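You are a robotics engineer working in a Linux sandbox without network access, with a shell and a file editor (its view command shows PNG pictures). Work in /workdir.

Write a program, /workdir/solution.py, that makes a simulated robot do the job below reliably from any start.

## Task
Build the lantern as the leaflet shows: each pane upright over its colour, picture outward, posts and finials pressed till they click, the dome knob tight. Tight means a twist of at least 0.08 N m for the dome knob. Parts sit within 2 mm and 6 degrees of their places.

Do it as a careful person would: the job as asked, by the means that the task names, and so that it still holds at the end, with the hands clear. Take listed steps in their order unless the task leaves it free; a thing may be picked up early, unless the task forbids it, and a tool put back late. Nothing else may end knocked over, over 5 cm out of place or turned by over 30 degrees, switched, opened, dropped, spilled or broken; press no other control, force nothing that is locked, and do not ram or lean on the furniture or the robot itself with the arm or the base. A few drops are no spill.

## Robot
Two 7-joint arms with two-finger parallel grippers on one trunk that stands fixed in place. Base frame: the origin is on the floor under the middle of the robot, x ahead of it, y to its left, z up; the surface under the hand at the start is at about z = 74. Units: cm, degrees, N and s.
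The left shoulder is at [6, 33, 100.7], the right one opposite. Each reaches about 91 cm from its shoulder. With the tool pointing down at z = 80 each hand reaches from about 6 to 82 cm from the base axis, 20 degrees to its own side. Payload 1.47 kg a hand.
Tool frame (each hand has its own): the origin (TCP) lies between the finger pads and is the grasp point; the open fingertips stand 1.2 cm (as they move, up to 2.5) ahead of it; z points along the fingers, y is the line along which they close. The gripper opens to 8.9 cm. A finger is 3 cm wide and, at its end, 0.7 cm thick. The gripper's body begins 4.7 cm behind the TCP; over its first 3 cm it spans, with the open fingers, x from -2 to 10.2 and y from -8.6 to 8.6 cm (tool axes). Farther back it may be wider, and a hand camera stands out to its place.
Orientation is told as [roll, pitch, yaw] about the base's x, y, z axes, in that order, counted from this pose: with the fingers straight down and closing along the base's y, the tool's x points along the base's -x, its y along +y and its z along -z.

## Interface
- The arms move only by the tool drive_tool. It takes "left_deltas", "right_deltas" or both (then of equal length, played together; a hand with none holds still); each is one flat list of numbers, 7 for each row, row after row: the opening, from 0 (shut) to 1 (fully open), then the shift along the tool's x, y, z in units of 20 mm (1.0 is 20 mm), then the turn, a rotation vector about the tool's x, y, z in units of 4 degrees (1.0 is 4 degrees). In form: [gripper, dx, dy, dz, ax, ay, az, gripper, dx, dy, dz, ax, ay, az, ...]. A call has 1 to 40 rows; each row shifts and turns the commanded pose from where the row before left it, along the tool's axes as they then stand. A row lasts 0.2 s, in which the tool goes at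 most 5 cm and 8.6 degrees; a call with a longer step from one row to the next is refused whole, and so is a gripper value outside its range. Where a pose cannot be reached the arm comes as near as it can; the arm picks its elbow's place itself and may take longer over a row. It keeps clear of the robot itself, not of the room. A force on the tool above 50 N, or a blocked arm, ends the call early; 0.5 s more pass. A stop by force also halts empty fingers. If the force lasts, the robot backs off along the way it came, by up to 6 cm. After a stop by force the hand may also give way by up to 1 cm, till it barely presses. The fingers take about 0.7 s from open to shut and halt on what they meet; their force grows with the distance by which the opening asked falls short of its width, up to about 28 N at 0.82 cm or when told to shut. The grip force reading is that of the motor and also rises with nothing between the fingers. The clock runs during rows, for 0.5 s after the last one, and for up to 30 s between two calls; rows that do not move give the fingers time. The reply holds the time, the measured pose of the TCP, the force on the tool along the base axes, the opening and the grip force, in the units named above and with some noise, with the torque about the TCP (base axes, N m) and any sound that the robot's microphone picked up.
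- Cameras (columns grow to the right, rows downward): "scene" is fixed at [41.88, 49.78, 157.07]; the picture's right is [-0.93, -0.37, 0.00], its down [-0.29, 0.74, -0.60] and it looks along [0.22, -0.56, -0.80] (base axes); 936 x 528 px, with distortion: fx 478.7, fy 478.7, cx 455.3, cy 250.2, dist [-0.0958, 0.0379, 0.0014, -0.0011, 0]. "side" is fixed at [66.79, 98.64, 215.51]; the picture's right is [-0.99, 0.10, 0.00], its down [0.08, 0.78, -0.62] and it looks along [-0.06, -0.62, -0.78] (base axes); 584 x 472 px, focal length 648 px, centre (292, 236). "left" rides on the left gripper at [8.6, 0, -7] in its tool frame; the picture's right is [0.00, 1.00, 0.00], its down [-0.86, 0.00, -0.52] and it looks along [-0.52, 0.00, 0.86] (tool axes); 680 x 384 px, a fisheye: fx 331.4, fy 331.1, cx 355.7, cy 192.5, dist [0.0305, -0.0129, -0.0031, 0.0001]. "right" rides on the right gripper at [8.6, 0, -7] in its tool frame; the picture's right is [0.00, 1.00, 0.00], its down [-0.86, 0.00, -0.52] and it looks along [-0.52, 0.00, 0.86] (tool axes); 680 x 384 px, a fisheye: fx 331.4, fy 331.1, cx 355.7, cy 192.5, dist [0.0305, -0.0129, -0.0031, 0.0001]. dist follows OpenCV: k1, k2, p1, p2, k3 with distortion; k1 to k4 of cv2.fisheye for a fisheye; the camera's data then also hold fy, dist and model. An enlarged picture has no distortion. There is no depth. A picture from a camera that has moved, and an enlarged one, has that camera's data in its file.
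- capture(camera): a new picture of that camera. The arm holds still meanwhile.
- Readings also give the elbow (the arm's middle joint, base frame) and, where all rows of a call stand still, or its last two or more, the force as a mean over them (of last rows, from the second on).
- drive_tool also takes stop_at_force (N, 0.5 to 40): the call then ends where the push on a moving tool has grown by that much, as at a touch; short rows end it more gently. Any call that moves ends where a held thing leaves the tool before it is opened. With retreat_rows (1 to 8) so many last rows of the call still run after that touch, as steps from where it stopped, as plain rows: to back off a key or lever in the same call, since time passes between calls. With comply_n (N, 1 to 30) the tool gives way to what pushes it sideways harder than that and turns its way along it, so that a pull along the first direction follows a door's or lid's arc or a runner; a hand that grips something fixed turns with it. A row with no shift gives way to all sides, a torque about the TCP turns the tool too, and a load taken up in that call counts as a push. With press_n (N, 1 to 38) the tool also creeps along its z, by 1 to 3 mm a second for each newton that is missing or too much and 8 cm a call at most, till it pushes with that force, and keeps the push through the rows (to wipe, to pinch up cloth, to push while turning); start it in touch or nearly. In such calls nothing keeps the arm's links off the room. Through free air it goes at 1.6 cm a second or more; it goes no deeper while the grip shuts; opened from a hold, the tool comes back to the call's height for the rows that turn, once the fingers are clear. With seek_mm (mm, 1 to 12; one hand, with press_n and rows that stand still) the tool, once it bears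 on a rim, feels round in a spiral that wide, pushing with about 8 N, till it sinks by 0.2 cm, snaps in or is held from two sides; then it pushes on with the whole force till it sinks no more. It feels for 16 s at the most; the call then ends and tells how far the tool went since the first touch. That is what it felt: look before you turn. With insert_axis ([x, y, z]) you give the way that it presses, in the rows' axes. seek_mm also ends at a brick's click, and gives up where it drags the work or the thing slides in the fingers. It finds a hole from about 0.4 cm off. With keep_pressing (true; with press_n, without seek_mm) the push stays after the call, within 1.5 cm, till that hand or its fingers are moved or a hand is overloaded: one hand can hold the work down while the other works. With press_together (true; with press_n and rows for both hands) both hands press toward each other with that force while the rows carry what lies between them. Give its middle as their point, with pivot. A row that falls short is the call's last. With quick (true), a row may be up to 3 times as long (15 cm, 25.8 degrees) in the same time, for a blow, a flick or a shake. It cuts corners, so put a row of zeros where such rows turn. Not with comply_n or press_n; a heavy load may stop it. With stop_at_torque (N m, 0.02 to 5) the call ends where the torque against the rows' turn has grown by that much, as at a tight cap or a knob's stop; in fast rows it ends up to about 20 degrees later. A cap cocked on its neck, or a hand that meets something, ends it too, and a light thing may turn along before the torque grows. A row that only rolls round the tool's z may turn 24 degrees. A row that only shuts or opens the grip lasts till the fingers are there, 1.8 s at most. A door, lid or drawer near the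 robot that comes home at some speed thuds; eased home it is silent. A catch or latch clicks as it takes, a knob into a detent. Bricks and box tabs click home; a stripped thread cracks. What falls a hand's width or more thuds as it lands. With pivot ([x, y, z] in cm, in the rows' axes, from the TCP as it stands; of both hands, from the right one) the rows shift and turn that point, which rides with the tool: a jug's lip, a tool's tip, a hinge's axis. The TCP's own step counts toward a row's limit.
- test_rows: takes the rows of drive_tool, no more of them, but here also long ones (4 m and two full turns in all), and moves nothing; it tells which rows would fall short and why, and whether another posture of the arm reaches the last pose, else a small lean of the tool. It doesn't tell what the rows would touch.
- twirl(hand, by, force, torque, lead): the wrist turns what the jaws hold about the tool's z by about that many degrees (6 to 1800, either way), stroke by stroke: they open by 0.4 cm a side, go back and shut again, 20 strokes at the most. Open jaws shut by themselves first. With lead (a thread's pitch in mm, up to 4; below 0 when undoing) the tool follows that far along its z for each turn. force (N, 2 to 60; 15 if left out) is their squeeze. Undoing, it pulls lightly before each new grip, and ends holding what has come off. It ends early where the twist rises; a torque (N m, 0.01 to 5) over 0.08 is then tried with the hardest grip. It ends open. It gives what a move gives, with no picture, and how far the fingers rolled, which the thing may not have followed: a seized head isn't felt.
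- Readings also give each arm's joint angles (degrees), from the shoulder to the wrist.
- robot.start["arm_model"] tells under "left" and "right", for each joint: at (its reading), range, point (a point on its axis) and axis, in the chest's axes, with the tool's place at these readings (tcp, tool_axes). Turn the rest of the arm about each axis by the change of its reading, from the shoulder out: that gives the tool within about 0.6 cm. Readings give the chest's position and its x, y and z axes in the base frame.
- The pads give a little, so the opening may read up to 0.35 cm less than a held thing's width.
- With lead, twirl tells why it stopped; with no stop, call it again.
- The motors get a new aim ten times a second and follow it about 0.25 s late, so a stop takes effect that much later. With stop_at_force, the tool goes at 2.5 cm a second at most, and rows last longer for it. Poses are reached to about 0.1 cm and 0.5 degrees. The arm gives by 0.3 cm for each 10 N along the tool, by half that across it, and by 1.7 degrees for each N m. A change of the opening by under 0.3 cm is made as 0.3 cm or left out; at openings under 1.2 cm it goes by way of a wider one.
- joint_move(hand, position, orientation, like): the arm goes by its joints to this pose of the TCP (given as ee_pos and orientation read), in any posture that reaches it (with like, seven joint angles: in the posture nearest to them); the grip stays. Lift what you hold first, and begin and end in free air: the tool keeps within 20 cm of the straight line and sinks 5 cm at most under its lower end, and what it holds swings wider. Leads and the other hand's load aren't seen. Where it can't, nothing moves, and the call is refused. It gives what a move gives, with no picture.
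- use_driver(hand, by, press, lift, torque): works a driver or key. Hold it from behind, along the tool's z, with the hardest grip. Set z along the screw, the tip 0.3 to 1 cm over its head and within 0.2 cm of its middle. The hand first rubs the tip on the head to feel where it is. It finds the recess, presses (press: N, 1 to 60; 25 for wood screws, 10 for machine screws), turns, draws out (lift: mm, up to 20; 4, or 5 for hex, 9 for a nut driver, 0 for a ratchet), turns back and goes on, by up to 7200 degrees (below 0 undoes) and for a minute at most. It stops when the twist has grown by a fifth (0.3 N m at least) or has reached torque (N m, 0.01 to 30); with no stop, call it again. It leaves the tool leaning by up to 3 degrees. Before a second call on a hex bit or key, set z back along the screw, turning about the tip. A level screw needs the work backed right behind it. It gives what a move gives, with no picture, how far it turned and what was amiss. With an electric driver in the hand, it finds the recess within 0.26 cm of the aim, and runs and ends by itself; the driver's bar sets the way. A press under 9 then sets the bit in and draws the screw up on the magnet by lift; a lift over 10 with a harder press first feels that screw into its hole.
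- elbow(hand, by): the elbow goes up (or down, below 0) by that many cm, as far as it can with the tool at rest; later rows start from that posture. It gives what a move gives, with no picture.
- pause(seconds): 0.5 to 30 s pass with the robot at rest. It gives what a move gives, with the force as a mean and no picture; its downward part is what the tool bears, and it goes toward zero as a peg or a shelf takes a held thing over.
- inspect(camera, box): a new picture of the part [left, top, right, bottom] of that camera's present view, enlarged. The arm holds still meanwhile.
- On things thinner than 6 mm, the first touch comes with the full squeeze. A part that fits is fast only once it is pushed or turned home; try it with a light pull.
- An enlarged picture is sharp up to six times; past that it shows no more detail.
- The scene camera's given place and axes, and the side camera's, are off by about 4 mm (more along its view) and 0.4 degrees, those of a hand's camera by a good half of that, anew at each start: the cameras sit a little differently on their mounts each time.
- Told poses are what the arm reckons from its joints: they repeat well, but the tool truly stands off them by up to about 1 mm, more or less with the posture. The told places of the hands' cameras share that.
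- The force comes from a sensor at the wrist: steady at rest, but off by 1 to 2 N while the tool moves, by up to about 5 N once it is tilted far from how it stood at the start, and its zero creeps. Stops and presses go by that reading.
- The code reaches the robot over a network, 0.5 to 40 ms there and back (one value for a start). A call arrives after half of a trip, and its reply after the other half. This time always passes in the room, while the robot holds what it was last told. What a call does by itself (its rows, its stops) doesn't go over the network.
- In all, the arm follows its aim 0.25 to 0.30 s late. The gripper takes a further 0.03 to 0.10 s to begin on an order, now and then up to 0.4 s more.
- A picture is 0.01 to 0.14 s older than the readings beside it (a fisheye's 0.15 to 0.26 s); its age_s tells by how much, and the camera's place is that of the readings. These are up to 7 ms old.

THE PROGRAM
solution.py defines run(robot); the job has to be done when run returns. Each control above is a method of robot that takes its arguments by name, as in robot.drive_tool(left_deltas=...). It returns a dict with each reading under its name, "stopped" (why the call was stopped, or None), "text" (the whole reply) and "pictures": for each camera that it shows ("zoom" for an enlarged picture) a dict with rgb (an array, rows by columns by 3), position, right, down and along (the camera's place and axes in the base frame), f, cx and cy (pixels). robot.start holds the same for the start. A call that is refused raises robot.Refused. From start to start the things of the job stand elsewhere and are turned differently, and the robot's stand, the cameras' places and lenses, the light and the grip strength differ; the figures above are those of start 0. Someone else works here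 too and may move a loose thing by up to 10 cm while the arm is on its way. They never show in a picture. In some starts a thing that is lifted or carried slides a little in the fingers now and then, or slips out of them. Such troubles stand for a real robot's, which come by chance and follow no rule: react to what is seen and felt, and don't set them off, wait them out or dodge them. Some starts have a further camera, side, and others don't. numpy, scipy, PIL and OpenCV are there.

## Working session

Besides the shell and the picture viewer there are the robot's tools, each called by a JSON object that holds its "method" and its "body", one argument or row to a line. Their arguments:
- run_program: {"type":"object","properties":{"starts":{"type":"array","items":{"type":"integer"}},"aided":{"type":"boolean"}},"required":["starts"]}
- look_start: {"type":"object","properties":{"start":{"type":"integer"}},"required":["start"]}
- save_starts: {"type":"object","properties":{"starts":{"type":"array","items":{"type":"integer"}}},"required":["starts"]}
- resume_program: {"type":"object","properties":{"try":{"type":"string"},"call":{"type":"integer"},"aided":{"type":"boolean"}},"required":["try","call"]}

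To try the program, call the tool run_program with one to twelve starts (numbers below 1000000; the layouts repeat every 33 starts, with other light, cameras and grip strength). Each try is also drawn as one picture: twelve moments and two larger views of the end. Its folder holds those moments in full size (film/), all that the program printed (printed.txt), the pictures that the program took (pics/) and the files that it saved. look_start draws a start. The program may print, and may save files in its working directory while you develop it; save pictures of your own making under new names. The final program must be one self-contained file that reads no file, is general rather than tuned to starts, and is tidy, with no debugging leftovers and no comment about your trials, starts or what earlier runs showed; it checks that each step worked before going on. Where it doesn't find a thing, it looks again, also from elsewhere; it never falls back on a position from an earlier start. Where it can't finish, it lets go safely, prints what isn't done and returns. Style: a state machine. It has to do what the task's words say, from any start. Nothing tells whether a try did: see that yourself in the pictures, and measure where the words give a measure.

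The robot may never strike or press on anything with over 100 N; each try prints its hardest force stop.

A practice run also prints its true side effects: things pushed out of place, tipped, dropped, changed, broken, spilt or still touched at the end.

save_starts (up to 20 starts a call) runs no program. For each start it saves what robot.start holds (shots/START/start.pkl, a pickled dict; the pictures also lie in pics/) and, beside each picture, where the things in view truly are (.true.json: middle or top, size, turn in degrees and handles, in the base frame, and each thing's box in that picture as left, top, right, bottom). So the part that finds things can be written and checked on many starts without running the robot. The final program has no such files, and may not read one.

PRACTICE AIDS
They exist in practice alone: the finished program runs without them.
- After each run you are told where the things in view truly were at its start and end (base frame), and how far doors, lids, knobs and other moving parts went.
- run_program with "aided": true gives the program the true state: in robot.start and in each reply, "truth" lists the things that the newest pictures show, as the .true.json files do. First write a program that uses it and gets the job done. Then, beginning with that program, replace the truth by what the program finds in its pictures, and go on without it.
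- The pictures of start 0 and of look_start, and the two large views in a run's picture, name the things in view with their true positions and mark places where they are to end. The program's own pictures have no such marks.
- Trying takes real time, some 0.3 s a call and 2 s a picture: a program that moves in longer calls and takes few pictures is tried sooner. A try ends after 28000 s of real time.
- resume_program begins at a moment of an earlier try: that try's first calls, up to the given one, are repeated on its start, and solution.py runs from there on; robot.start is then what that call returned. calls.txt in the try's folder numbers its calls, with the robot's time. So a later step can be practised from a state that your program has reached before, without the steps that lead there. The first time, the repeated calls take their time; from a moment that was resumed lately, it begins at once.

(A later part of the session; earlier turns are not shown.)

```bash
cd /workdir && cat dev/src/40_fit.py dev/src/45_search.py
```

```text
# ---------------------------------------------------------------------------------------------
# Fitting models to pictures
# ---------------------------------------------------------------------------------------------

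def outline(thing, view, blockers):
    """For each tint, the points of the thing's outline that the view shows, with their normals."""
    fingers = grown(view.fingers, 0.08)
    own = grown(thing.boxes, 0.004) if thing.shape.profile is None else NO_BOXES
    for tint in {tint for tint, _ in thing.shape.edges}:
        samples = np.concatenate([part for name, part in thing.shape.edges if name == tint])
        points, one, other, inward = (samples @ thing.pose[:3, :3].T).swapaxes(0, 1)
        points = points + thing.pose[:3, 3]
        rays = points - view.eye
        first, second = (one * rays).sum(1, keepdims=True), (other * rays).sum(1, keepdims=True)
        normals = unit(np.abs(second) * one + np.abs(first) * other)
        pixel = np.linalg.norm(rays, axis=1) / view.picture["f"]
        room = -(inward * normals).sum(1) / pixel
        keep = np.flatnonzero(((first * second)[:, 0] < 0) & (room > 1.5))
        keep = keep[view.shows(view.pixels(points[keep]), 4)
                    & ~hidden(view.eye, points[keep], fingers)
                    & ~hidden(view.eye, points[keep] - 0.2 * unit(rays[keep]), blockers)
                    & ~hidden(view.eye, points[keep], own, inside=False)]
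        if len(keep):
            yield tint, points[keep], normals[keep], pixel[keep]


def edges_near(view, tint, points, normals, pixel, reach):
    """The three likeliest edges across the outline at each point: offsets in pixels, and scores."""
    steps = np.arange(-reach - 4, reach + 5)
    pixels = view.pixels(points[:, None] + (normals * pixel[:, None])[:, None] * steps[:, None])
    colours = sample(view.map("colour"), pixels)
    change = (np.linalg.norm(colours[:, 2:] - colours[:, :-2], axis=-1)
              / (colours[:, 1:-1].max(-1) + 0.2))
    before, here, after = change[:, 2:-4], change[:, 3:-3], change[:, 4:-2]
    scores = (here > before) * (here >= after) * here ** 2 / (here ** 2 + 0.07 ** 2)
    if tint:
        amount = sample(view.map(tint), pixels)
        inner, outer = np.maximum(amount[:, :-8], amount[:, 2:-6]), amount[:, 8:]
        scores *= (0.3 + 0.7 * inner) * (1 - 0.6 * outer)
    else:
        scores *= 0.7
    offsets = steps[4:-4] + 0.5 * (after - before) / np.maximum(2 * here - before - after, 1e-6)
    best = np.argsort(-scores * np.exp(-0.5 * (steps[4:-4] / reach) ** 2), axis=1)[:, :3]
    return np.take_along_axis(offsets, best, 1), np.take_along_axis(scores, best, 1)


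def measure(things, views, blockers, pivot, sigma):
    """Edges near the things' outlines, and how the outlines move with the unknowns of refine."""
    found = []
    for view, thing in itertools.product(views, things):
        others = [other.boxes for other in things if other is not thing]
        for tint, points, normals, pixel in outline(thing, view, np.concatenate([blockers, *others])):
            columns = []
            for place, sign in ((pivot, 1), (view.pose, -1)):
                arms, ways = apply(inv(place), points), sign * normals @ place[:3, :3]
                columns += [ways, np.radians(np.cross(arms, ways))]
            slopes = np.column_stack([np.hstack(columns) / pixel[:, None], np.ones(len(points))])
            reach = int(np.clip(2.5 * np.linalg.norm(slopes * sigma, axis=1).max(), 4, 120))
            found.append((slopes, *edges_near(view, tint, points, normals, pixel, reach)))
    return [np.concatenate(part) for part in zip(*found)]


def agreement(slopes, offsets, scores, changes, blur):
    """How well each point of the outline lies on an edge, for each of the changes."""
    misses = (changes @ slopes.T)[..., None] - offsets
    return scores * np.exp(-0.5 * (misses / blur) ** 2)


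def refine(things, views, blockers, pivot, sigma, mount=np.zeros(6), rounds=3):
    """Moves the things as one body until their outlines lie on edges of the pictures.

    The unknowns are a shift and a turn in the pivot's axes, with the spreads sigma; a correction
    of the camera's mount, with the spreads mount; and a swelling of the outline by blur. Tells
    what share of the outline lies on edges of the right tint in the end.
    """
    sigma = np.r_[sigma, mount, 0.6] + 1e-6
    total, support = np.zeros(13), 0.0
    for narrow in (1.0, 0.25, 0.08)[:rounds]:
        found = measure(things, views, blockers, pivot, sigma * narrow)
        if not found or len(found[0]) < 12:
            return 0.0
        slopes, offsets, scores = found
        spread = np.linalg.norm(slopes * sigma * narrow, axis=1, keepdims=True)
        draws = np.random.default_rng(0).normal(size=(1500, 13))
        few = slice(None, None, 1 + len(slopes) // 150)
        fits = agreement(slopes[few], offsets[few], scores[few], draws * sigma * narrow,
                         0.3 * spread[few] + 1.0).max(-1).mean(-1)
        odds = fits - 0.01 * ((draws * narrow + total / sigma) ** 2).sum(1)
        change = draws[np.argmax(odds)] * sigma * narrow
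        for share in (0.3, 0.3, 0.2, 0.2, 0.1, 0.1, 0.05, 0.0, 0.0):
            blur = share * spread + 1.2
            weights = agreement(slopes, offsets, scores, change, blur)
            weights *= scores / (weights.sum(1, keepdims=True) + 0.15) / blur ** 2
            weights *= min(1.0, 120 * len(views) / len(slopes))
            matrix = (slopes.T * weights.sum(1)) @ slopes + np.diag(sigma ** -2)
            change = np.linalg.solve(matrix, slopes.T @ (weights * offsets).sum(1) - total / sigma ** 2)
        support = agreement(slopes, offsets, scores, change, 1.5).max(-1).mean()
        total[:12] += change[:12]
        motion = nudged(pivot, change[:6]) @ inv(pivot)
        for thing in things:
            thing.pose = rigid(motion @ thing.pose)
        pivot = moved(pivot, pivot[:3, :3] @ change[:3])
        views[0].hand.mount = nudged(views[0].hand.mount, change[6:12])
    return float(support)


# ---------------------------------------------------------------------------------------------
# Searching the table
# ---------------------------------------------------------------------------------------------

@dataclass
class Stance:
    """One way in which a thing rests on the table, and how it is found.

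    Probes are (tint, weight, points) around the place where it rests; a weight below 0 asks for
    the tint's absence. They are tried at each of the turns. Starts are the poses over that place
    from which the fit sets out, each with the spreads of a shift and a turn in the thing's axes.
    """

    probes: list
    turns: range
    starts: list


def inside_outside(tint, half_x, half_y, z, margin=0.7):
    return [(tint, sign, along_sides(rectangle(half_x - sign * margin, half_y - sign * margin, z), 5))
            for sign in (1, -1)]


def small_part_stance(shape):
    """Upright, or lying with any heading."""
    radius, length = shape.width / 2, shape.profile[-1][0]
    lying = frame(spin(Y * 90), (-0.4 * length, 0, radius))
    return Stance([("gold", 1, circle(0.6 * radius, 1.1 * radius, 8)),
                   ("gold", -1, circle(2.3 * radius, 1.1 * radius, 12))], range(1),
                  [(np.eye(4), (0.3, 0.3, 0.3, 1, 1, 0)),
                   *((turned(degrees) @ lying, (0.3, 0.3, 0.3, 12, 12, 0)) for degrees in ANY_TURN)])


def rack_stance(half_x, half_y):
    """On the mat."""
    (_, _, inside), (_, _, outside) = inside_outside("wood", half_x, half_y, 1.0)
    return Stance([("wood", 0.5, inside), ("mat", -1.5, inside), ("mat", 1, outside)],
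                  range(0, 180, 4), LEVEL)


ANY_TURN = range(0, 360, 30)
LEVEL = [(np.eye(4), (0.3, 0.3, 0.02, 0.2, 0.2, 2.5))]
IN_SLOT = (0.15, 0.5, 0.02, 0.3, 2, 1.5)
ASKEW = (0.3, 0.3, 0.3, 4, 4, 4)
STANCES = {
    MAT.name: [Stance(inside_outside("mat", 16.0, 33.5, MAT_THICKNESS), range(-12, 13, 2),
                      [(np.eye(4), (0.5, 0.5, 0, 0, 0, 1))])],
    BASE.name: [Stance([(tint, 0.25, apply(turned(side), [(5.5, y, 2.0) for y in (-3, -1, 1, 3)]))
                        for tint, side in SIDES.items()], range(0, 360, 5), LEVEL)],
    ROOF.name: [Stance(inside_outside("red", 6.1, 6.1, 1.4), range(0, 90, 5), LEVEL)],
    POST.name: [Stance([("gold", 1, [(0, 0, z) for z in (3, 5, 7, 9, 11)]),
                        ("gold", -0.7, circle(1.9, 11, 8)), ("gold", -0.3, [(0, 0, 14)])], range(1),
                       [(turned(degrees, Z * 1.5), (0.3, 0.3, 0.02, 0.7, 0.7, 10))
                        for degrees in (0, 30, 60)])],
    PANE.name: [],
    POST_RACK.name: [rack_stance(2.4, 10.4)],
    PANE_RACK.name: [rack_stance(2.6, 10.8)],
    LEAFLET.name: [Stance([("white", sign, [(sign * x, y, 0) for x in (0.5, 1.5) for y in range(-23, 24, 2)])
                           for sign in (1, -1)], range(-40, 41, 2), LEVEL)],
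    TEA_LIGHT.name: [Stance([("white", 1, circle(1.3, 2.0, 8)), ("white", -1, circle(3.0, 2.0, 12))],
                            range(1), [(np.eye(4), (0.4, 0.4, 0.4, 8, 8, 0))])],
    KNOB.name: [small_part_stance(KNOB)],
    FINIAL.name: [small_part_stance(FINIAL)],
}


def best_fit(thing, starts, views, blockers):
    """Fits the thing from each of the starts, a pose and its spreads, and keeps the best fit."""
    if not thing.shape.edges:
        thing.pose = starts[0][0]
        return 1.0
    for rounds in (1, 3):
        fits = []
        for thing.pose, sigma in starts:
            pivot = frame(thing.pose[:3, :3], thing.middle)
            support = refine([thing], views, blockers, pivot, sigma, rounds=rounds)
            fits.append((support, thing.pose, sigma))
        fits.sort(key=lambda fit: -fit[0])
        starts = [fit[1:] for fit in fits[:3]]
    support, thing.pose, _ = fits[0]
    return support


def read_picture(pane, views, blockers):
    """Turns the pane's pose the way round that its picture shows, and tells the hue of its border.
    In doubt, the pane has its top up and is as it was."""
    readings = []
    for pose, unchanged in zip(pane.pose @ FLIPS, (0.1, 0, 0, 0)):
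        clearness, hue = unchanged + 0.15 * pose[2, 2], np.zeros(3)
        for view in views:
            facing = max(0.0, unit(view.eye - pane.middle) @ pose[:3, 0])
            border, field = (view.hues(apply(pose, points), blockers)
                             for points in (PANE_BORDER, PANE_FIELD))
            if len(border) > 2 and len(field) > 1:
                bold = [ramp(np.linalg.norm(hues, axis=1), 0.05, 0.1).mean() for hues in (border, field)]
                clearness += facing * (bold[0] - bold[1] - 0.15)
                hue += facing * border.mean(0)
        readings.append((clearness, hue, pose))
    _, hue, pane.pose = max(readings, key=lambda reading: reading[0])
    return hue


class Chart:
    """The table from above, as several views show it. A thing that is covered hides what is lower
    than it, and in a search for a tint that it has itself, also what is in front of it."""

    CELL = 0.25
    SKY = 1e3

    def __init__(self, views, low=(20, -60), high=(95, 60)):
        self.views = views
        x, y = np.meshgrid(*(np.arange(a, b, self.CELL) for a, b in zip(low, high)), indexing="ij")
        self.points = np.stack([x, y, np.zeros_like(x)], -1)
        self.floors, self.labels = [], []
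        for view in views:
            camera = view.picture
            rows, columns = np.indices(camera["rgb"].shape[:2])
            rim = np.hypot(columns - camera["cx"], rows - camera["cy"]) > 1.03 * camera["f"]
            hand = view.painted(grown(np.concatenate([view.fingers, view.load]), 0.15)) > 0
            self.floors.append(np.float32(self.SKY) * (rim | hand))
            self.labels.append(np.zeros_like(rows))

    def cover(self, thing):
        for view, floor, label in zip(self.views, self.floors, self.labels):
            patch = view.painted(grown(thing.boxes, 0.2))
            label[patch > floor] = label.max() + 1
            np.maximum(floor, patch, out=floor)

    def evidence(self, tint, points):
        """For each point of a grid, the share of the views that show the tint there."""
        seen, count = 0.0, 0.4
        for view, floor, label in zip(self.views, self.floors, self.labels):
            alike = np.bincount(label.ravel(), view.map(tint).ravel() - 0.25) > 0
            floor = np.where(alike[label] & (label > 0), np.float32(self.SKY), floor)
            pixels = view.pixels(points)
            valid = view.shows(pixels, 0) & (points[..., 2] > sample(floor, pixels) - 0.3)
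            seen, count = seen + valid * sample(view.map(tint), pixels), count + valid
        return (seen / count).astype(np.float32)

    def peaks(self, scores, apart):
        """The cells with the best scores, each so many cm from the ones before."""
        while scores.max() > 0.15:
            cell = np.unravel_index(np.argmax(scores), scores.shape)
            yield cell
            cv2.circle(scores, (int(cell[1]), int(cell[0])), int(apart / self.CELL), -1, -1)

    def places(self, stance, near=None):
        """The poses at which the probes agree with the views, the best first."""
        pad = int(40 / self.CELL)
        rows, columns = self.points.shape[:2]
        layers = {(tint, point[2]) for tint, _, points in stance.probes for point in points}
        layers = {(tint, z): np.pad(self.evidence(tint, self.points + Z * z), pad) for tint, z in layers}
        best, turns = np.full((2, rows, columns), -1.0, np.float32)
        for degrees in stance.turns:
            score = np.zeros((rows, columns), np.float32)
            for tint, weight, points in stance.probes:
                cells = np.round(apply(turned(degrees), points) / self.CELL).astype(int) + pad
                score += weight / len(points) * sum(layers[tint, point[2]][i:i + rows, j:j + columns]
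                                                    for point, (i, j, _) in zip(points, cells))
            score = cv2.GaussianBlur(score, (0, 0), 1.0)
            turns[score > best] = degrees
            best = np.maximum(best, score)
        if near is not None:
            best[np.linalg.norm(self.points[..., :2] - near[:2], axis=-1) > 16] = -1
        return (turned(turns[cell], self.points[cell]) for cell in self.peaks(best, 3))

    def clues(self, tint, near):
        """Points, at any height up to the lantern's, that have the tint in the most views."""
        rises = np.array([0.5, 1.2, 3.0, 5.0, 8.0, 12.2, 13.5])
        layers = np.array([cv2.GaussianBlur(self.evidence(tint, self.points + Z * rise), (0, 0), 1.5)
                           for rise in rises])
        scores = layers.max(0) - 0.008 * np.linalg.norm(self.points - near, axis=-1).astype(np.float32)
        return (self.points[cell] + Z * rises[layers.argmax(0)[cell]] for cell in self.peaks(scores, 5))

    def hunt(self, shape, clue):
        """Starts for the fit of a part that lies anyhow at the clue. Random poses are bred till its
        core has its tint in the views; the turned poses that do nearly as well are starts too."""
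        def scores(turns, middles):
            points = points_of_core @ turns.as_matrix().swapaxes(1, 2) + middles[:, None]
            return (self.evidence(shape.tint, points) * (points[..., 2] > lowest)).mean(1)

        dice, lowest = np.random.default_rng(0), self.points[..., 2].min() - 0.1
        points_of_core = shape.core - shape.middle
        size = np.linalg.norm(points_of_core, axis=1).max()
        turns, middles = Rotation.random(1500, dice), clue + 0.5 * size * dice.normal(size=(1500, 3))
        for spread in (*np.geomspace(0.3, 0.02, 12), 0.0):
            parents = np.repeat(np.argsort(-scores(turns, middles))[:40], 20)
            changes = spread * dice.normal(size=(len(parents), 6)) * dice.random((len(parents), 1))
            turns = Rotation.from_rotvec(2 * changes[:, 3:]) * turns[parents]
            middles = middles[parents] + size * changes[:, :3]
        turns = turns[0] * Rotation.create_group("O")
        twins = scores(turns, middles[:1])
        return [(frame(turn, middles[0] - turn @ shape.middle), (0.3, 0.3, 0.3, *[25 / size] * 2, 12))
                for turn in turns[twins > twins.max() - 0.1].as_matrix()]
```

```bash
cd /workdir && cat dev/src/50_bench.py dev/src/60_pilot.py
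```

```text
# ---------------------------------------------------------------------------------------------
# What is known of the things on the table
# ---------------------------------------------------------------------------------------------

TABLE_HEIGHT = 74.0
GOOD_FIT = 0.3  # the share of an outline that has to lie on edges of the pictures
FAIR_FIT = 0.42  # that share for a thing whose place is open
SURE_FIT = 0.6  # the share at which a search need not go on


def boxes_of(things):
    return np.concatenate([NO_BOXES, *(thing.boxes for thing in things)])


def levelled(pose, height):
    """The pose set upright at this height."""
    return frame(spin(arc(pose[:3, 2], Z)) @ pose[:3, :3], (*pose[:2, 3], height))


def settled(pose):
    """The nearest rotation that has one side flat on the ground."""
    rotation = pose[:3, :3]
    up = max((*rotation.T, *-rotation.T), key=lambda axis: axis[2])
    return spin(arc(up, Z)) @ rotation


def resting(shape, rotation, spot):
    """The pose in which a part with this rotation touches the ground, its middle over the spot."""
    if shape.profile:
        up, aside = rotation[2, 2], norm(rotation[2, :2])
        lowest = min(z * up - radius * aside for z, radius in shape.profile)
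    else:
        lowest = heights(frame(rotation) @ shape.boxes)[0]
    return frame(rotation, spot - Z * lowest - flat(rotation @ shape.middle))


def is_at(part, pose, shift, turn):
    """Whether the part is within so many cm and degrees of the pose."""
    error = inv(pose) @ part.pose
    twist = angle(error[:3, 2], Z) if part.shape.profile else norm(spin_of(error[:3, :3]))
    return twist < turn and norm(part.middle - apply(pose, part.shape.middle)) < shift


class Bench:
    """The things on the table. A thing whose place is not known has no pose."""

    def __init__(self):
        self.table = Thing(TABLE, turned(0, Z * TABLE_HEIGHT))
        self.mat, self.leaflet = Thing(MAT), Thing(LEAFLET)
        self.base, self.roof = Thing(BASE, seat=np.eye(4)), Thing(ROOF)
        self.tea_light, self.knob = Thing(TEA_LIGHT), Thing(KNOB)
        self.posts = [Thing(POST) for _ in range(4)]
        self.finials = [Thing(FINIAL) for _ in range(4)]
        self.panes = {colour: Thing(PANE) for colour in PANE_HUES}
        self.racks = [Thing(POST_RACK), Thing(PANE_RACK), Thing(PANE_RACK)]
        self.steps = [[self.tea_light], self.posts, *([pane] for pane in self.panes.values()),
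                      [self.roof], self.finials, [self.knob]]
        self.things = [self.base, self.roof, *self.posts, self.leaflet, *self.racks,
                       *self.panes.values(), self.tea_light, self.knob, *self.finials]

    @property
    def mat_top(self):
        return self.table.pose[2, 3] + MAT_THICKNESS

    @property
    def host(self):
        """The part of the lantern that the next parts go onto."""
        return self.base if self.roof.seat is None else self.roof

    @property
    def members(self):
        return [thing for thing in self.things if thing.seat is not None]

    @property
    def step(self):
        """The parts that are left of the leaflet's next step."""
        left = ([part for part in step if part.seat is None] for step in self.steps)
        return next(filter(None, left), [])

    @property
    def finished(self):
        """The room that the finished lantern will take."""
        return Thing(LANTERN, self.base.pose)

    def known(self, *without):
        return [thing for thing in self.things if thing.pose is not None and thing not in without]

    def blockers(self, *without):
        """The boxes of what may hide a thing from a camera."""
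        return boxes_of(self.known(self.leaflet, *without))

    def scene(self, part):
        """The corners of the part and of what it goes onto."""
        return np.concatenate([self.host.corners, part.corners])

    def ceiling(self, things):
        """A height that none of the things comes up to but the leaflet, wherever they stand."""
        if self.mat.pose is None:
            return TABLE_HEIGHT + 30
        tops = [heights(thing.boxes)[1] for thing in things if thing is not self.leaflet]
        return max(self.mat_top + 11.5, *tops)

    def set_height(self, mat_top):
        rise = Z * (mat_top - self.mat_top)
        self.table.pose, self.mat.pose = moved(self.table.pose, rise), moved(self.mat.pose, rise)

    def ground(self, points):
        """The height of the mat or the table under the points."""
        on_mat = (np.abs(apply(np.linalg.inv(self.mat.boxes[0]), points)[..., :2]) < 1).all(-1)
        return self.table.pose[2, 3] + MAT_THICKNESS * on_mat

    def seat_pose(self, seat):
        return self.host.pose @ inv(self.host.seat) @ seat

    def free_seats(self, part):
        """For each place that the part may go to, the farthest first, its seats there."""
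        corners = [apply(quarter, (CORNER, CORNER, 0)) for quarter in QUARTERS]
        corners.sort(key=lambda corner: -apply(self.base.pose, corner) @ (1, 0.1, 0))
        if part in self.posts:
            places, turns = [corner + Z * 2.0 for corner in corners], SIDES.values()
        elif part in self.finials:
            places, turns = [corner + Z * 12.6 for corner in corners], ANY_TURN
        elif part is self.roof:
            places, turns = [Z * 11.2], SIDES.values()
        elif part in (self.tea_light, self.knob):
            places, turns = [Z * (15.8 if part is self.knob else 1.0)], ANY_TURN
        else:
            side = next(SIDES[colour] for colour, pane in self.panes.items() if pane is part)
            places, turns = [CORNER * level(side) + Z * 2.0], [side]
        return [[turned(turn, place) for turn in turns] for place in places
                if all(norm(member.seat[:3, 3] - place) > 0.5 for member in self.members)]

    def free_spots(self, part):
        """Places on the mat with room around them, also beside the finished lantern. Each has a
        cost, which is low near the lantern's front and high near the mat's edge."""
        obstacles = np.concatenate([boxes_of(self.known(part)), grown(self.finished.boxes, 3.4)])
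        room, spots = column(1.4, 1.4, 0.0, 3.0)[None], []
        for x, y in itertools.product(np.arange(-13, 14, 2), np.arange(-30, 31, 2.5)):
            spot = apply(self.mat.pose, (x, y, MAT_THICKNESS))
            if clearance(turned(0, spot) @ room, obstacles) > 1.9:
                spots.append((0.06 * norm(flat(spot - self.base.middle + 12 * X))
                              + 0.3 * max(abs(x) - 8, abs(y) - 24, 0), spot))
        return spots

    def slots(self, pane):
        """Poses in the racks at which the pane would not meet another one."""
        others = boxes_of(other for other in self.known(pane) if other.shape is PANE)
        poses = [rack.pose @ turned(turn, (0, y, 0.6)) for rack in self.racks[1:]
                 if rack.pose is not None for y in np.linspace(-5.4, 5.4, 10) for turn in (0, 180)]
        return [pose for pose in poses if clearance(grown(pose @ PANE.boxes, 0.6), others) > 0]

    def move_lantern(self, host_pose):
        self.host.pose = host_pose
        for member in self.members:
            member.pose = self.seat_pose(member.seat)

    def fit_lantern(self, views, enough=GOOD_FIT):
        """Corrects the lantern's pose by views of it. Tells whether they show it there."""
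        host = self.host
        before = host.pose
        self.move_lantern(levelled(before, self.mat_top + host.seat[2, 3]))
        guides = [host] + [post for post in self.posts if post.seat is not None and host is self.base]
        sigma = (0.3, 0.3, 0.15, 0.4, 0.4, 1.5)
        found = refine(guides, views, self.blockers(*guides), host.pose, sigma) > enough
        self.move_lantern(host.pose if found else before)
        return found

    def align(self, own, other):
        """Finds the lantern in one view and moves the other to agree. Gives those that show it."""
        if not self.fit_lantern([own]):
            raise Trouble("the lantern is not where it was")
        host = self.host.pose
        if not self.fit_lantern([other]):
            return [own]
        other.tool = host @ inv(self.host.pose) @ other.tool
        self.move_lantern(host)
        return [own, other]

    def fit_loose(self, thing, views):
        """Corrects a loose thing's pose by views of it. Tells whether it is still in its place."""
        before = thing.pose
        lean = 2.5 if thing.fallen or thing.shape in (PANE, TEA_LIGHT) else 0.7
        support = refine([thing], views, self.blockers(thing), turned(0, thing.middle),
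                         (0.35, 0.35, 0.05, lean, lean, 6))
        self.tidy(thing)
        return (support > FAIR_FIT and is_at(thing, before, 1.0, 20)
                and angle(thing.pose[:3, 0], before[:3, 0]) < 20)

    def fit_held(self, hand, views):
        """Finds how the part sits in the hand's fingers."""
        part, fits = hand.part, []
        pivot = backed(hand.pose, 1.0 - fingertip(hand.width))
        for slide in (1.0, 3.0, 6.0):
            part.pose = hand.pose @ hand.hold
            sigma = (0.3 * slide, 0.12, 0.4 * slide, 0.7, 3.0 * slide, 0.7)
            support = refine([part], views, self.blockers(part), pivot, sigma)
            fits.append((support - 0.02 * slide, part.pose))
        support, part.pose = max(fits, key=lambda fit: fit[0])
        if support < GOOD_FIT:
            raise Trouble(f"the {part.shape.name} is not to be made out in the fingers")
        if part.shape is PANE:
            read_picture(part, views, self.blockers(part))
        hand.hold = inv(hand.pose) @ part.pose

    def sits(self, part, seat, height, view):
        """Whether the view shows the part so high over this seat."""
        self.fit_lantern([view])
        expected = moved(self.seat_pose(seat), Z * height)
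        seen = Thing(part.shape, expected)
        support = refine([seen], [view], self.blockers(part), frame(expected[:3, :3], seen.middle),
                         (0.15, 0.15, 0.15, 1.5, 1.5, 1.5))
        return support > GOOD_FIT and is_at(seen, expected, 0.35, 5)

    def tidy(self, thing):
        """Sets a thing flat on the ground if it nearly is. A round thing that lies gets its x axis
        turned down, one that stands gets it turned ahead."""
        shape, axis = thing.shape, thing.pose[:3, 2]
        if shape.profile:
            rotation = axes(np.cross(Z, axis), axis) if thing.lies else spin(arc(Z, axis))
            thing.pose = frame(rotation, thing.pose[:3, 3])
        if shape.tint and not (shape.profile and thing.lies):
            for height in (self.table.pose[2, 3], self.mat_top):
                pose = resting(shape, settled(thing.pose), flat(thing.middle) + Z * height)
                if is_at(thing, pose, 0.4, 8 if shape.profile else 2.5):
                    thing.pose = pose

    def is_possible(self, part):
        """Whether the part can be where it seems to be: on something, and not in another part."""
        others = self.known(part)
        parts = boxes_of(other for other in others if other.shape.tint and other is not self.host)
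        return (clearance(part.boxes, boxes_of([self.table, self.mat, *others])) < 0.7
                and clearance(turned(0, part.middle) @ box((-0.4,) * 3, (0.4,) * 3)[None], parts) > 0)

    def guesses(self, thing, chart, near):
        """For each place where the thing may be, the starts of a fit; the likeliest place first."""
        shape = thing.shape
        if thing.pose is not None and shape.tint:
            yield [(thing.pose, ASKEW)]
        if shape is PANE and self.slots(thing):
            yield [(pose, IN_SLOT) for pose in self.slots(thing)]
        for stance in STANCES[shape.name]:
            for place in itertools.islice(chart.places(stance, near), 3):
                yield [(place @ start, sigma) for start, sigma in stance.starts]
        if thing in self.step:
            yield [(self.seat_pose(seats[0]), ASKEW) for seats in self.free_seats(thing)]
        if shape.tint and thing.seat is None:
            for clue in itertools.islice(chart.clues(shape.tint, self.base.middle), 5):
                yield chart.hunt(shape, clue)

    def find(self, thing, chart, enough=FAIR_FIT, near=None):
        """Looks for the thing in the chart till a fit is good enough, and takes the best one."""
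        ground = self.table.pose[2, 3] if thing is self.mat else self.ground(chart.points)
        chart.points[..., 2] = ground + (0.0 if thing.seat is None else thing.seat[2, 3])
        best, pose = FAIR_FIT, thing.pose
        for starts in self.guesses(thing, chart, near):
            support = best_fit(thing, starts, chart.views, self.blockers(thing))
            self.tidy(thing)
            loose = thing.shape.tint and thing.seat is None
            if support > best and (not loose or self.is_possible(thing)):
                best, pose = support + 0.03, thing.pose
            if best > enough:
                break
        thing.pose = pose
        return best > FAIR_FIT

    def find_lantern(self, chart):
        """Looks for the lantern, first where it was. Tells whether it was found."""
        host, before = self.host, self.host.pose
        if before is not None and self.fit_lantern(chart.views, SURE_FIT):
            return True
        for member in self.members:
            member.pose = None
        found = self.find(host, chart, SURE_FIT)
        if found and host is self.roof:
            host.pose = min((host.pose @ quarter for quarter in QUARTERS),
                            key=lambda pose: angle(pose[:3, 0], before[:3, 0]))
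        if found or before is not None:
            self.move_lantern(levelled(host.pose if found else before, self.mat_top + host.seat[2, 3]))
        return found

    def find_bearings(self, chart):
        if not (self.find(self.mat, chart) and self.find_lantern(chart)):
            raise Trouble("the mat or the lantern is not to be seen")

    def survey(self, views):
        """Finds every thing in views of the whole table. Tells which were not found."""
        chart = Chart(views)
        self.find_bearings(chart)
        known = self.known(self.leaflet, *self.members)
        for thing in known:
            if not self.fit_loose(thing, views) or thing.shape.tint and not self.is_possible(thing):
                thing.pose = None
        for thing in self.known():
            chart.cover(thing)
        for thing in self.things:
            near = self.mat.middle + 25 * X if thing is self.leaflet else None
            if thing is self.racks[0] and not known and self.posts[0].pose is not None:
                near = self.posts[0].middle
            if thing.pose is None and self.find(thing, chart, SURE_FIT if known else FAIR_FIT, near):
                chart.cover(thing)
        self.tell_panes_apart(views)
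        return [thing for thing in self.things if thing.pose is None]

    def tell_panes_apart(self, views):
        """Deals the poses of the loose panes out to the colours that their pictures have."""
        loose = {colour: pane for colour, pane in self.panes.items() if pane.seat is None}
        hues = [np.zeros(3) if pane.pose is None else read_picture(pane, views, self.blockers(pane))
                for pane in loose.values()]
        order = max(itertools.permutations(loose), key=lambda colours: sum(
            hue @ PANE_HUES[colour] for hue, colour in zip(hues, colours)))
        for colour, pose in zip(order, [pane.pose for pane in loose.values()]):
            loose[colour].pose = pose

    def find_again(self, part, views):
        """Looks for a part near its last place in close views of that place."""
        last = part.middle
        chart = Chart(views, last[:2] - 9, last[:2] + 9)
        for other in self.known(part):
            chart.cover(other)
        if len(views) < 2 or not self.find(part, chart, SURE_FIT + 0.15):
            part.pose = None
            raise Trouble(f"the {part.shape.name} is not where it was")
        if part.shape is PANE:
            read_picture(part, views, self.blockers(part))


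# ---------------------------------------------------------------------------------------------
# Moving through free space
# ---------------------------------------------------------------------------------------------

SAG = 2.4  # how far a part may slide down in the fingers on its way
PARKED_JOINTS = [-15, -48, 0, 133, 24, 87, 107]

# Turn and lean of the tool, and the place of its camera, for pictures of the whole table.
OVERVIEWS = {
    "right": [(0, -8, (24, -24, 116)), (180, 36, (52, -24, 118)), (180, 36, (52, -2, 118))],
    "left": [(0, -8, (24, 0, 116)), (0, -8, (20, 16, 108)), (0, -8, (24, 30, 116)),
             (180, 36, (52, 22, 118))],
}


def looking(rotation, target, distance):
    """The pose at which the tool has this rotation and its camera looks at the target."""
    camera = rotation @ LENS[:3]
    return frame(rotation, target - distance * camera[:, 2] - camera[:, 3])


def easiest(options):
    """The options, each a cost and some values, without the impossible ones, the cheapest first."""
    ranked = sorted(options, key=lambda option: option[0])
    return [option[1:] for option in ranked if np.isfinite(option[0])]


class Pilot:
    """Takes the hands from place to place. While one works, the other is parked and looks on."""

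    def __init__(self, link, bench):
        self.bench = bench
        self.hands = [Hand(link, "right"), Hand(link, "left")]

    @property
    def holder(self):
        """The hand that holds a part, if one does."""
        return next((hand for hand in self.hands if hand.part), None)

    def other(self, hand):
        return self.hands[hand is self.hands[0]]

    def in_the_way(self, hand):
        """The boxes of the other hand, unless it is or can be parked."""
        other = self.other(hand)
        return other.pose @ other.body if other.part else NO_BOXES

    def arcs(self, start, goal, body, load, things):
        """Ways across, each as its two ends and how far it bends aside. An empty hand goes over
        everything. A load is kept low and taken round things, so that it cannot fall far."""
        bench, body = self.bench, np.concatenate([body, load])
        ceiling = bench.ceiling(things) + SAG * bool(len(load))
        low = [(bench.mat_top + SAG + rise, 0, bend) for rise in (1.2, 4, 8) if len(load)
               for bend in (0, 0.2, -0.2, 0.45, -0.45)]
        for height, inward, bend in (*low, (ceiling + 1, 0, 0), (ceiling + 1, 7, 0), (ceiling + 5, 14, 0)):
            yield [moved(pose, Z * max(0.0, height - heights(pose @ body)[0]) - X * inward)
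                   for pose in (start, goal)], bend

    def routes(self, hand, start, joints, goal, body, load, things, boxes=NO_BOXES):
        """Ways up, across and down that are free of the things and the boxes, each with the
        joint angles at its end."""
        chain, obstacles = hand.chain, np.concatenate([boxes_of(things), boxes])
        for ends, bend in self.arcs(start, goal, body, load, things):
            ends = [chain.within_reach(pose) for pose in ends]
            legs = blend(start, ends[0], shift=1.0) + blend(ends[1], goal, shift=1.0)
            if clearance(swept(legs, np.concatenate([body, load])), obstacles) < 0.1:
                continue
            up, down = blend(start, ends[0]), blend(ends[1], goal)
            arrival = chain.follow(up + blend(*ends) + down, joints)
            if arrival is None:
                continue
            for _, roll in sorted((abs(arrival[6] + roll), roll) for roll in (-360, 0, 360)):
                if abs(arrival[6] + roll) > 205:
                    break
                over = blend(*ends, roll * chain.roll_sense, shift=2.5 if len(load) else 4.0)
                aside = bend * np.cross(Z, ends[1][:3, 3] - ends[0][:3, 3])
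                over = [chain.within_reach(moved(pose, aside * np.sin(np.pi * (k + 1) / len(over))))
                        for k, pose in enumerate(over)]
                sagged = swept([moved(pose, -Z * SAG) for pose in over], load)
                if clearance(np.concatenate([swept(over, body), sagged]), obstacles) > 0.8:
                    yield up + up[-1:] + over + over[-1:] + down, arrival + np.eye(7)[6] * roll

    def follow(self, hand, way):
        hand.parked = False
        if hand.drive(way, rest=4):
            raise Trouble(f"the {hand.name} hand was stopped on its way")
        hand.settle(way[-1], 0.3)

    def fly(self, hand, goal, then=()):
        """Takes the hand to the goal, by a way from which it can go on through further poses.
        Tells whether there was such a way."""
        for way, _ in self.routes(hand, hand.pose, hand.joints, goal, hand.body, hand.load,
                                  self.bench.known(hand.part), self.in_the_way(hand)):
            if hand.can_follow([*thinned(way, 36), *then]):
                self.follow(hand, way)
                return True
        return False

    def travel(self, hand, goal, then):
        self.park(self.other(hand))
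        if not self.fly(hand, goal, then):
            raise Trouble(f"the {hand.name} hand finds no way")

    def park(self, hand, afresh=False):
        """Takes an empty hand out of the way, to where its camera sees the lantern. If afresh, or
        if there is no other way, the arm also swings back to its first posture."""
        if hand.part or hand.parked and not afresh:
            return
        base = self.bench.base.pose
        x, y = (54.0, 0.0) if base is None else base[:2, 3]
        eye = np.array([max(x - 26, 28), y + 40 * hand.side, 116])
        goal = frame(axes(Z, (x, y, 85) - eye), eye) @ inv(LENS)
        hand.opening = FULL_OPENING
        if not (hand.parked or self.fly(hand, goal)):
            height = self.bench.ceiling(self.bench.known()) + 7
            rise = max(0.0, height - heights(hand.pose @ hand.body)[0])
            hand.drive(blend(hand.pose, hand.chain.within_reach(moved(hand.pose, Z * rise))))
            if heights(hand.pose @ hand.body)[0] < height - 1:
                raise Trouble(f"the {hand.name} hand finds no way aside")
            afresh = True
        if afresh:
            hand.swing(goal, PARKED_JOINTS)
        hand.parked = True

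    def rise(self, hand):
        """Takes the hand straight up till it is clear of everything."""
        hand.ease()
        obstacles = boxes_of([self.bench.table, *self.bench.known(hand.part)])
        for _ in range(8):
            if clearance(hand.pose @ np.concatenate([hand.body, hand.load]), obstacles) > 1.5:
                return
            hand.drive(blend(hand.pose, hand.chain.within_reach(moved(hand.pose, 2 * Z)), shift=1.0))

    def overview(self, hand, shift):
        """Pictures of the table on the hand's side, from places that are so far off the usual."""
        self.park(self.other(hand))
        hand.opening = 0.0
        return [snap(hand) for turn, lean, eye in OVERVIEWS[hand.name]
                if self.fly(hand, looking(aimed(turn, lean), eye + shift, 0))]

    def both_views(self, hand, points):
        """Enlarged pictures of the points by this hand's camera and by the other one's."""
        views = [zoom(one, points) for one in (hand, self.other(hand))]
        for view, one in zip(views, (self.other(hand), hand)):
            view.fingers = np.concatenate([view.fingers, one.pose @ one.body])
        return views

    def circle_round(self, hand, thing):
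        """Enlarged pictures of a thing, with the tool turned four ways."""
        poses = [looking(spin(Y * -lean) @ aimed(turn), thing.middle, 27) for turn, lean
                 in ((180, 30), (90 * hand.side, 15), (0, 0), (-90 * hand.side, 15))]
        return [zoom(hand, thing.corners, 0.8) for pose in poses
                if self.fly(hand, hand.chain.within_reach(pose))]

    def close_views(self, thing, margin):
        """Enlarged pictures of a thing and so many cm around it, each from another direction."""
        hand = min(self.hands, key=lambda hand: norm(hand.chain.shoulder - thing.middle)
                   + 12 * hand.parked)
        self.park(self.other(hand))
        hand.opening = FULL_OPENING
        obstacles, blockers = boxes_of(self.bench.known()), self.bench.blockers(thing)
        options = []
        for turn, lean, distance in itertools.product(range(0, 360, 30), (0, -20, 20), (24, 30)):
            pose = looking(aimed(turn, lean), thing.middle, distance)
            eye = apply(pose, LENS[:3, 3])
            cost = (hand.chain.effort(pose) + 0.1 * distance + 0.02 * abs(lean)
                    + 0.003 * norm(spin_of(pose[:3, :3].T @ hand.pose[:3, :3]))
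                    + 8 * hidden(eye, (thing.corners + thing.middle) / 2, blockers).mean())
            options.append((cost, pose, eye - thing.middle))
        directions = []
        for pose, direction in easiest(options):
            if (all(angle(direction, other) > 38 for other in directions)
                    and clearance(pose @ hand.body, obstacles) > 1.5 and self.fly(hand, pose)):
                directions.append(direction)
                yield zoom(hand, thing.corners, margin)
```

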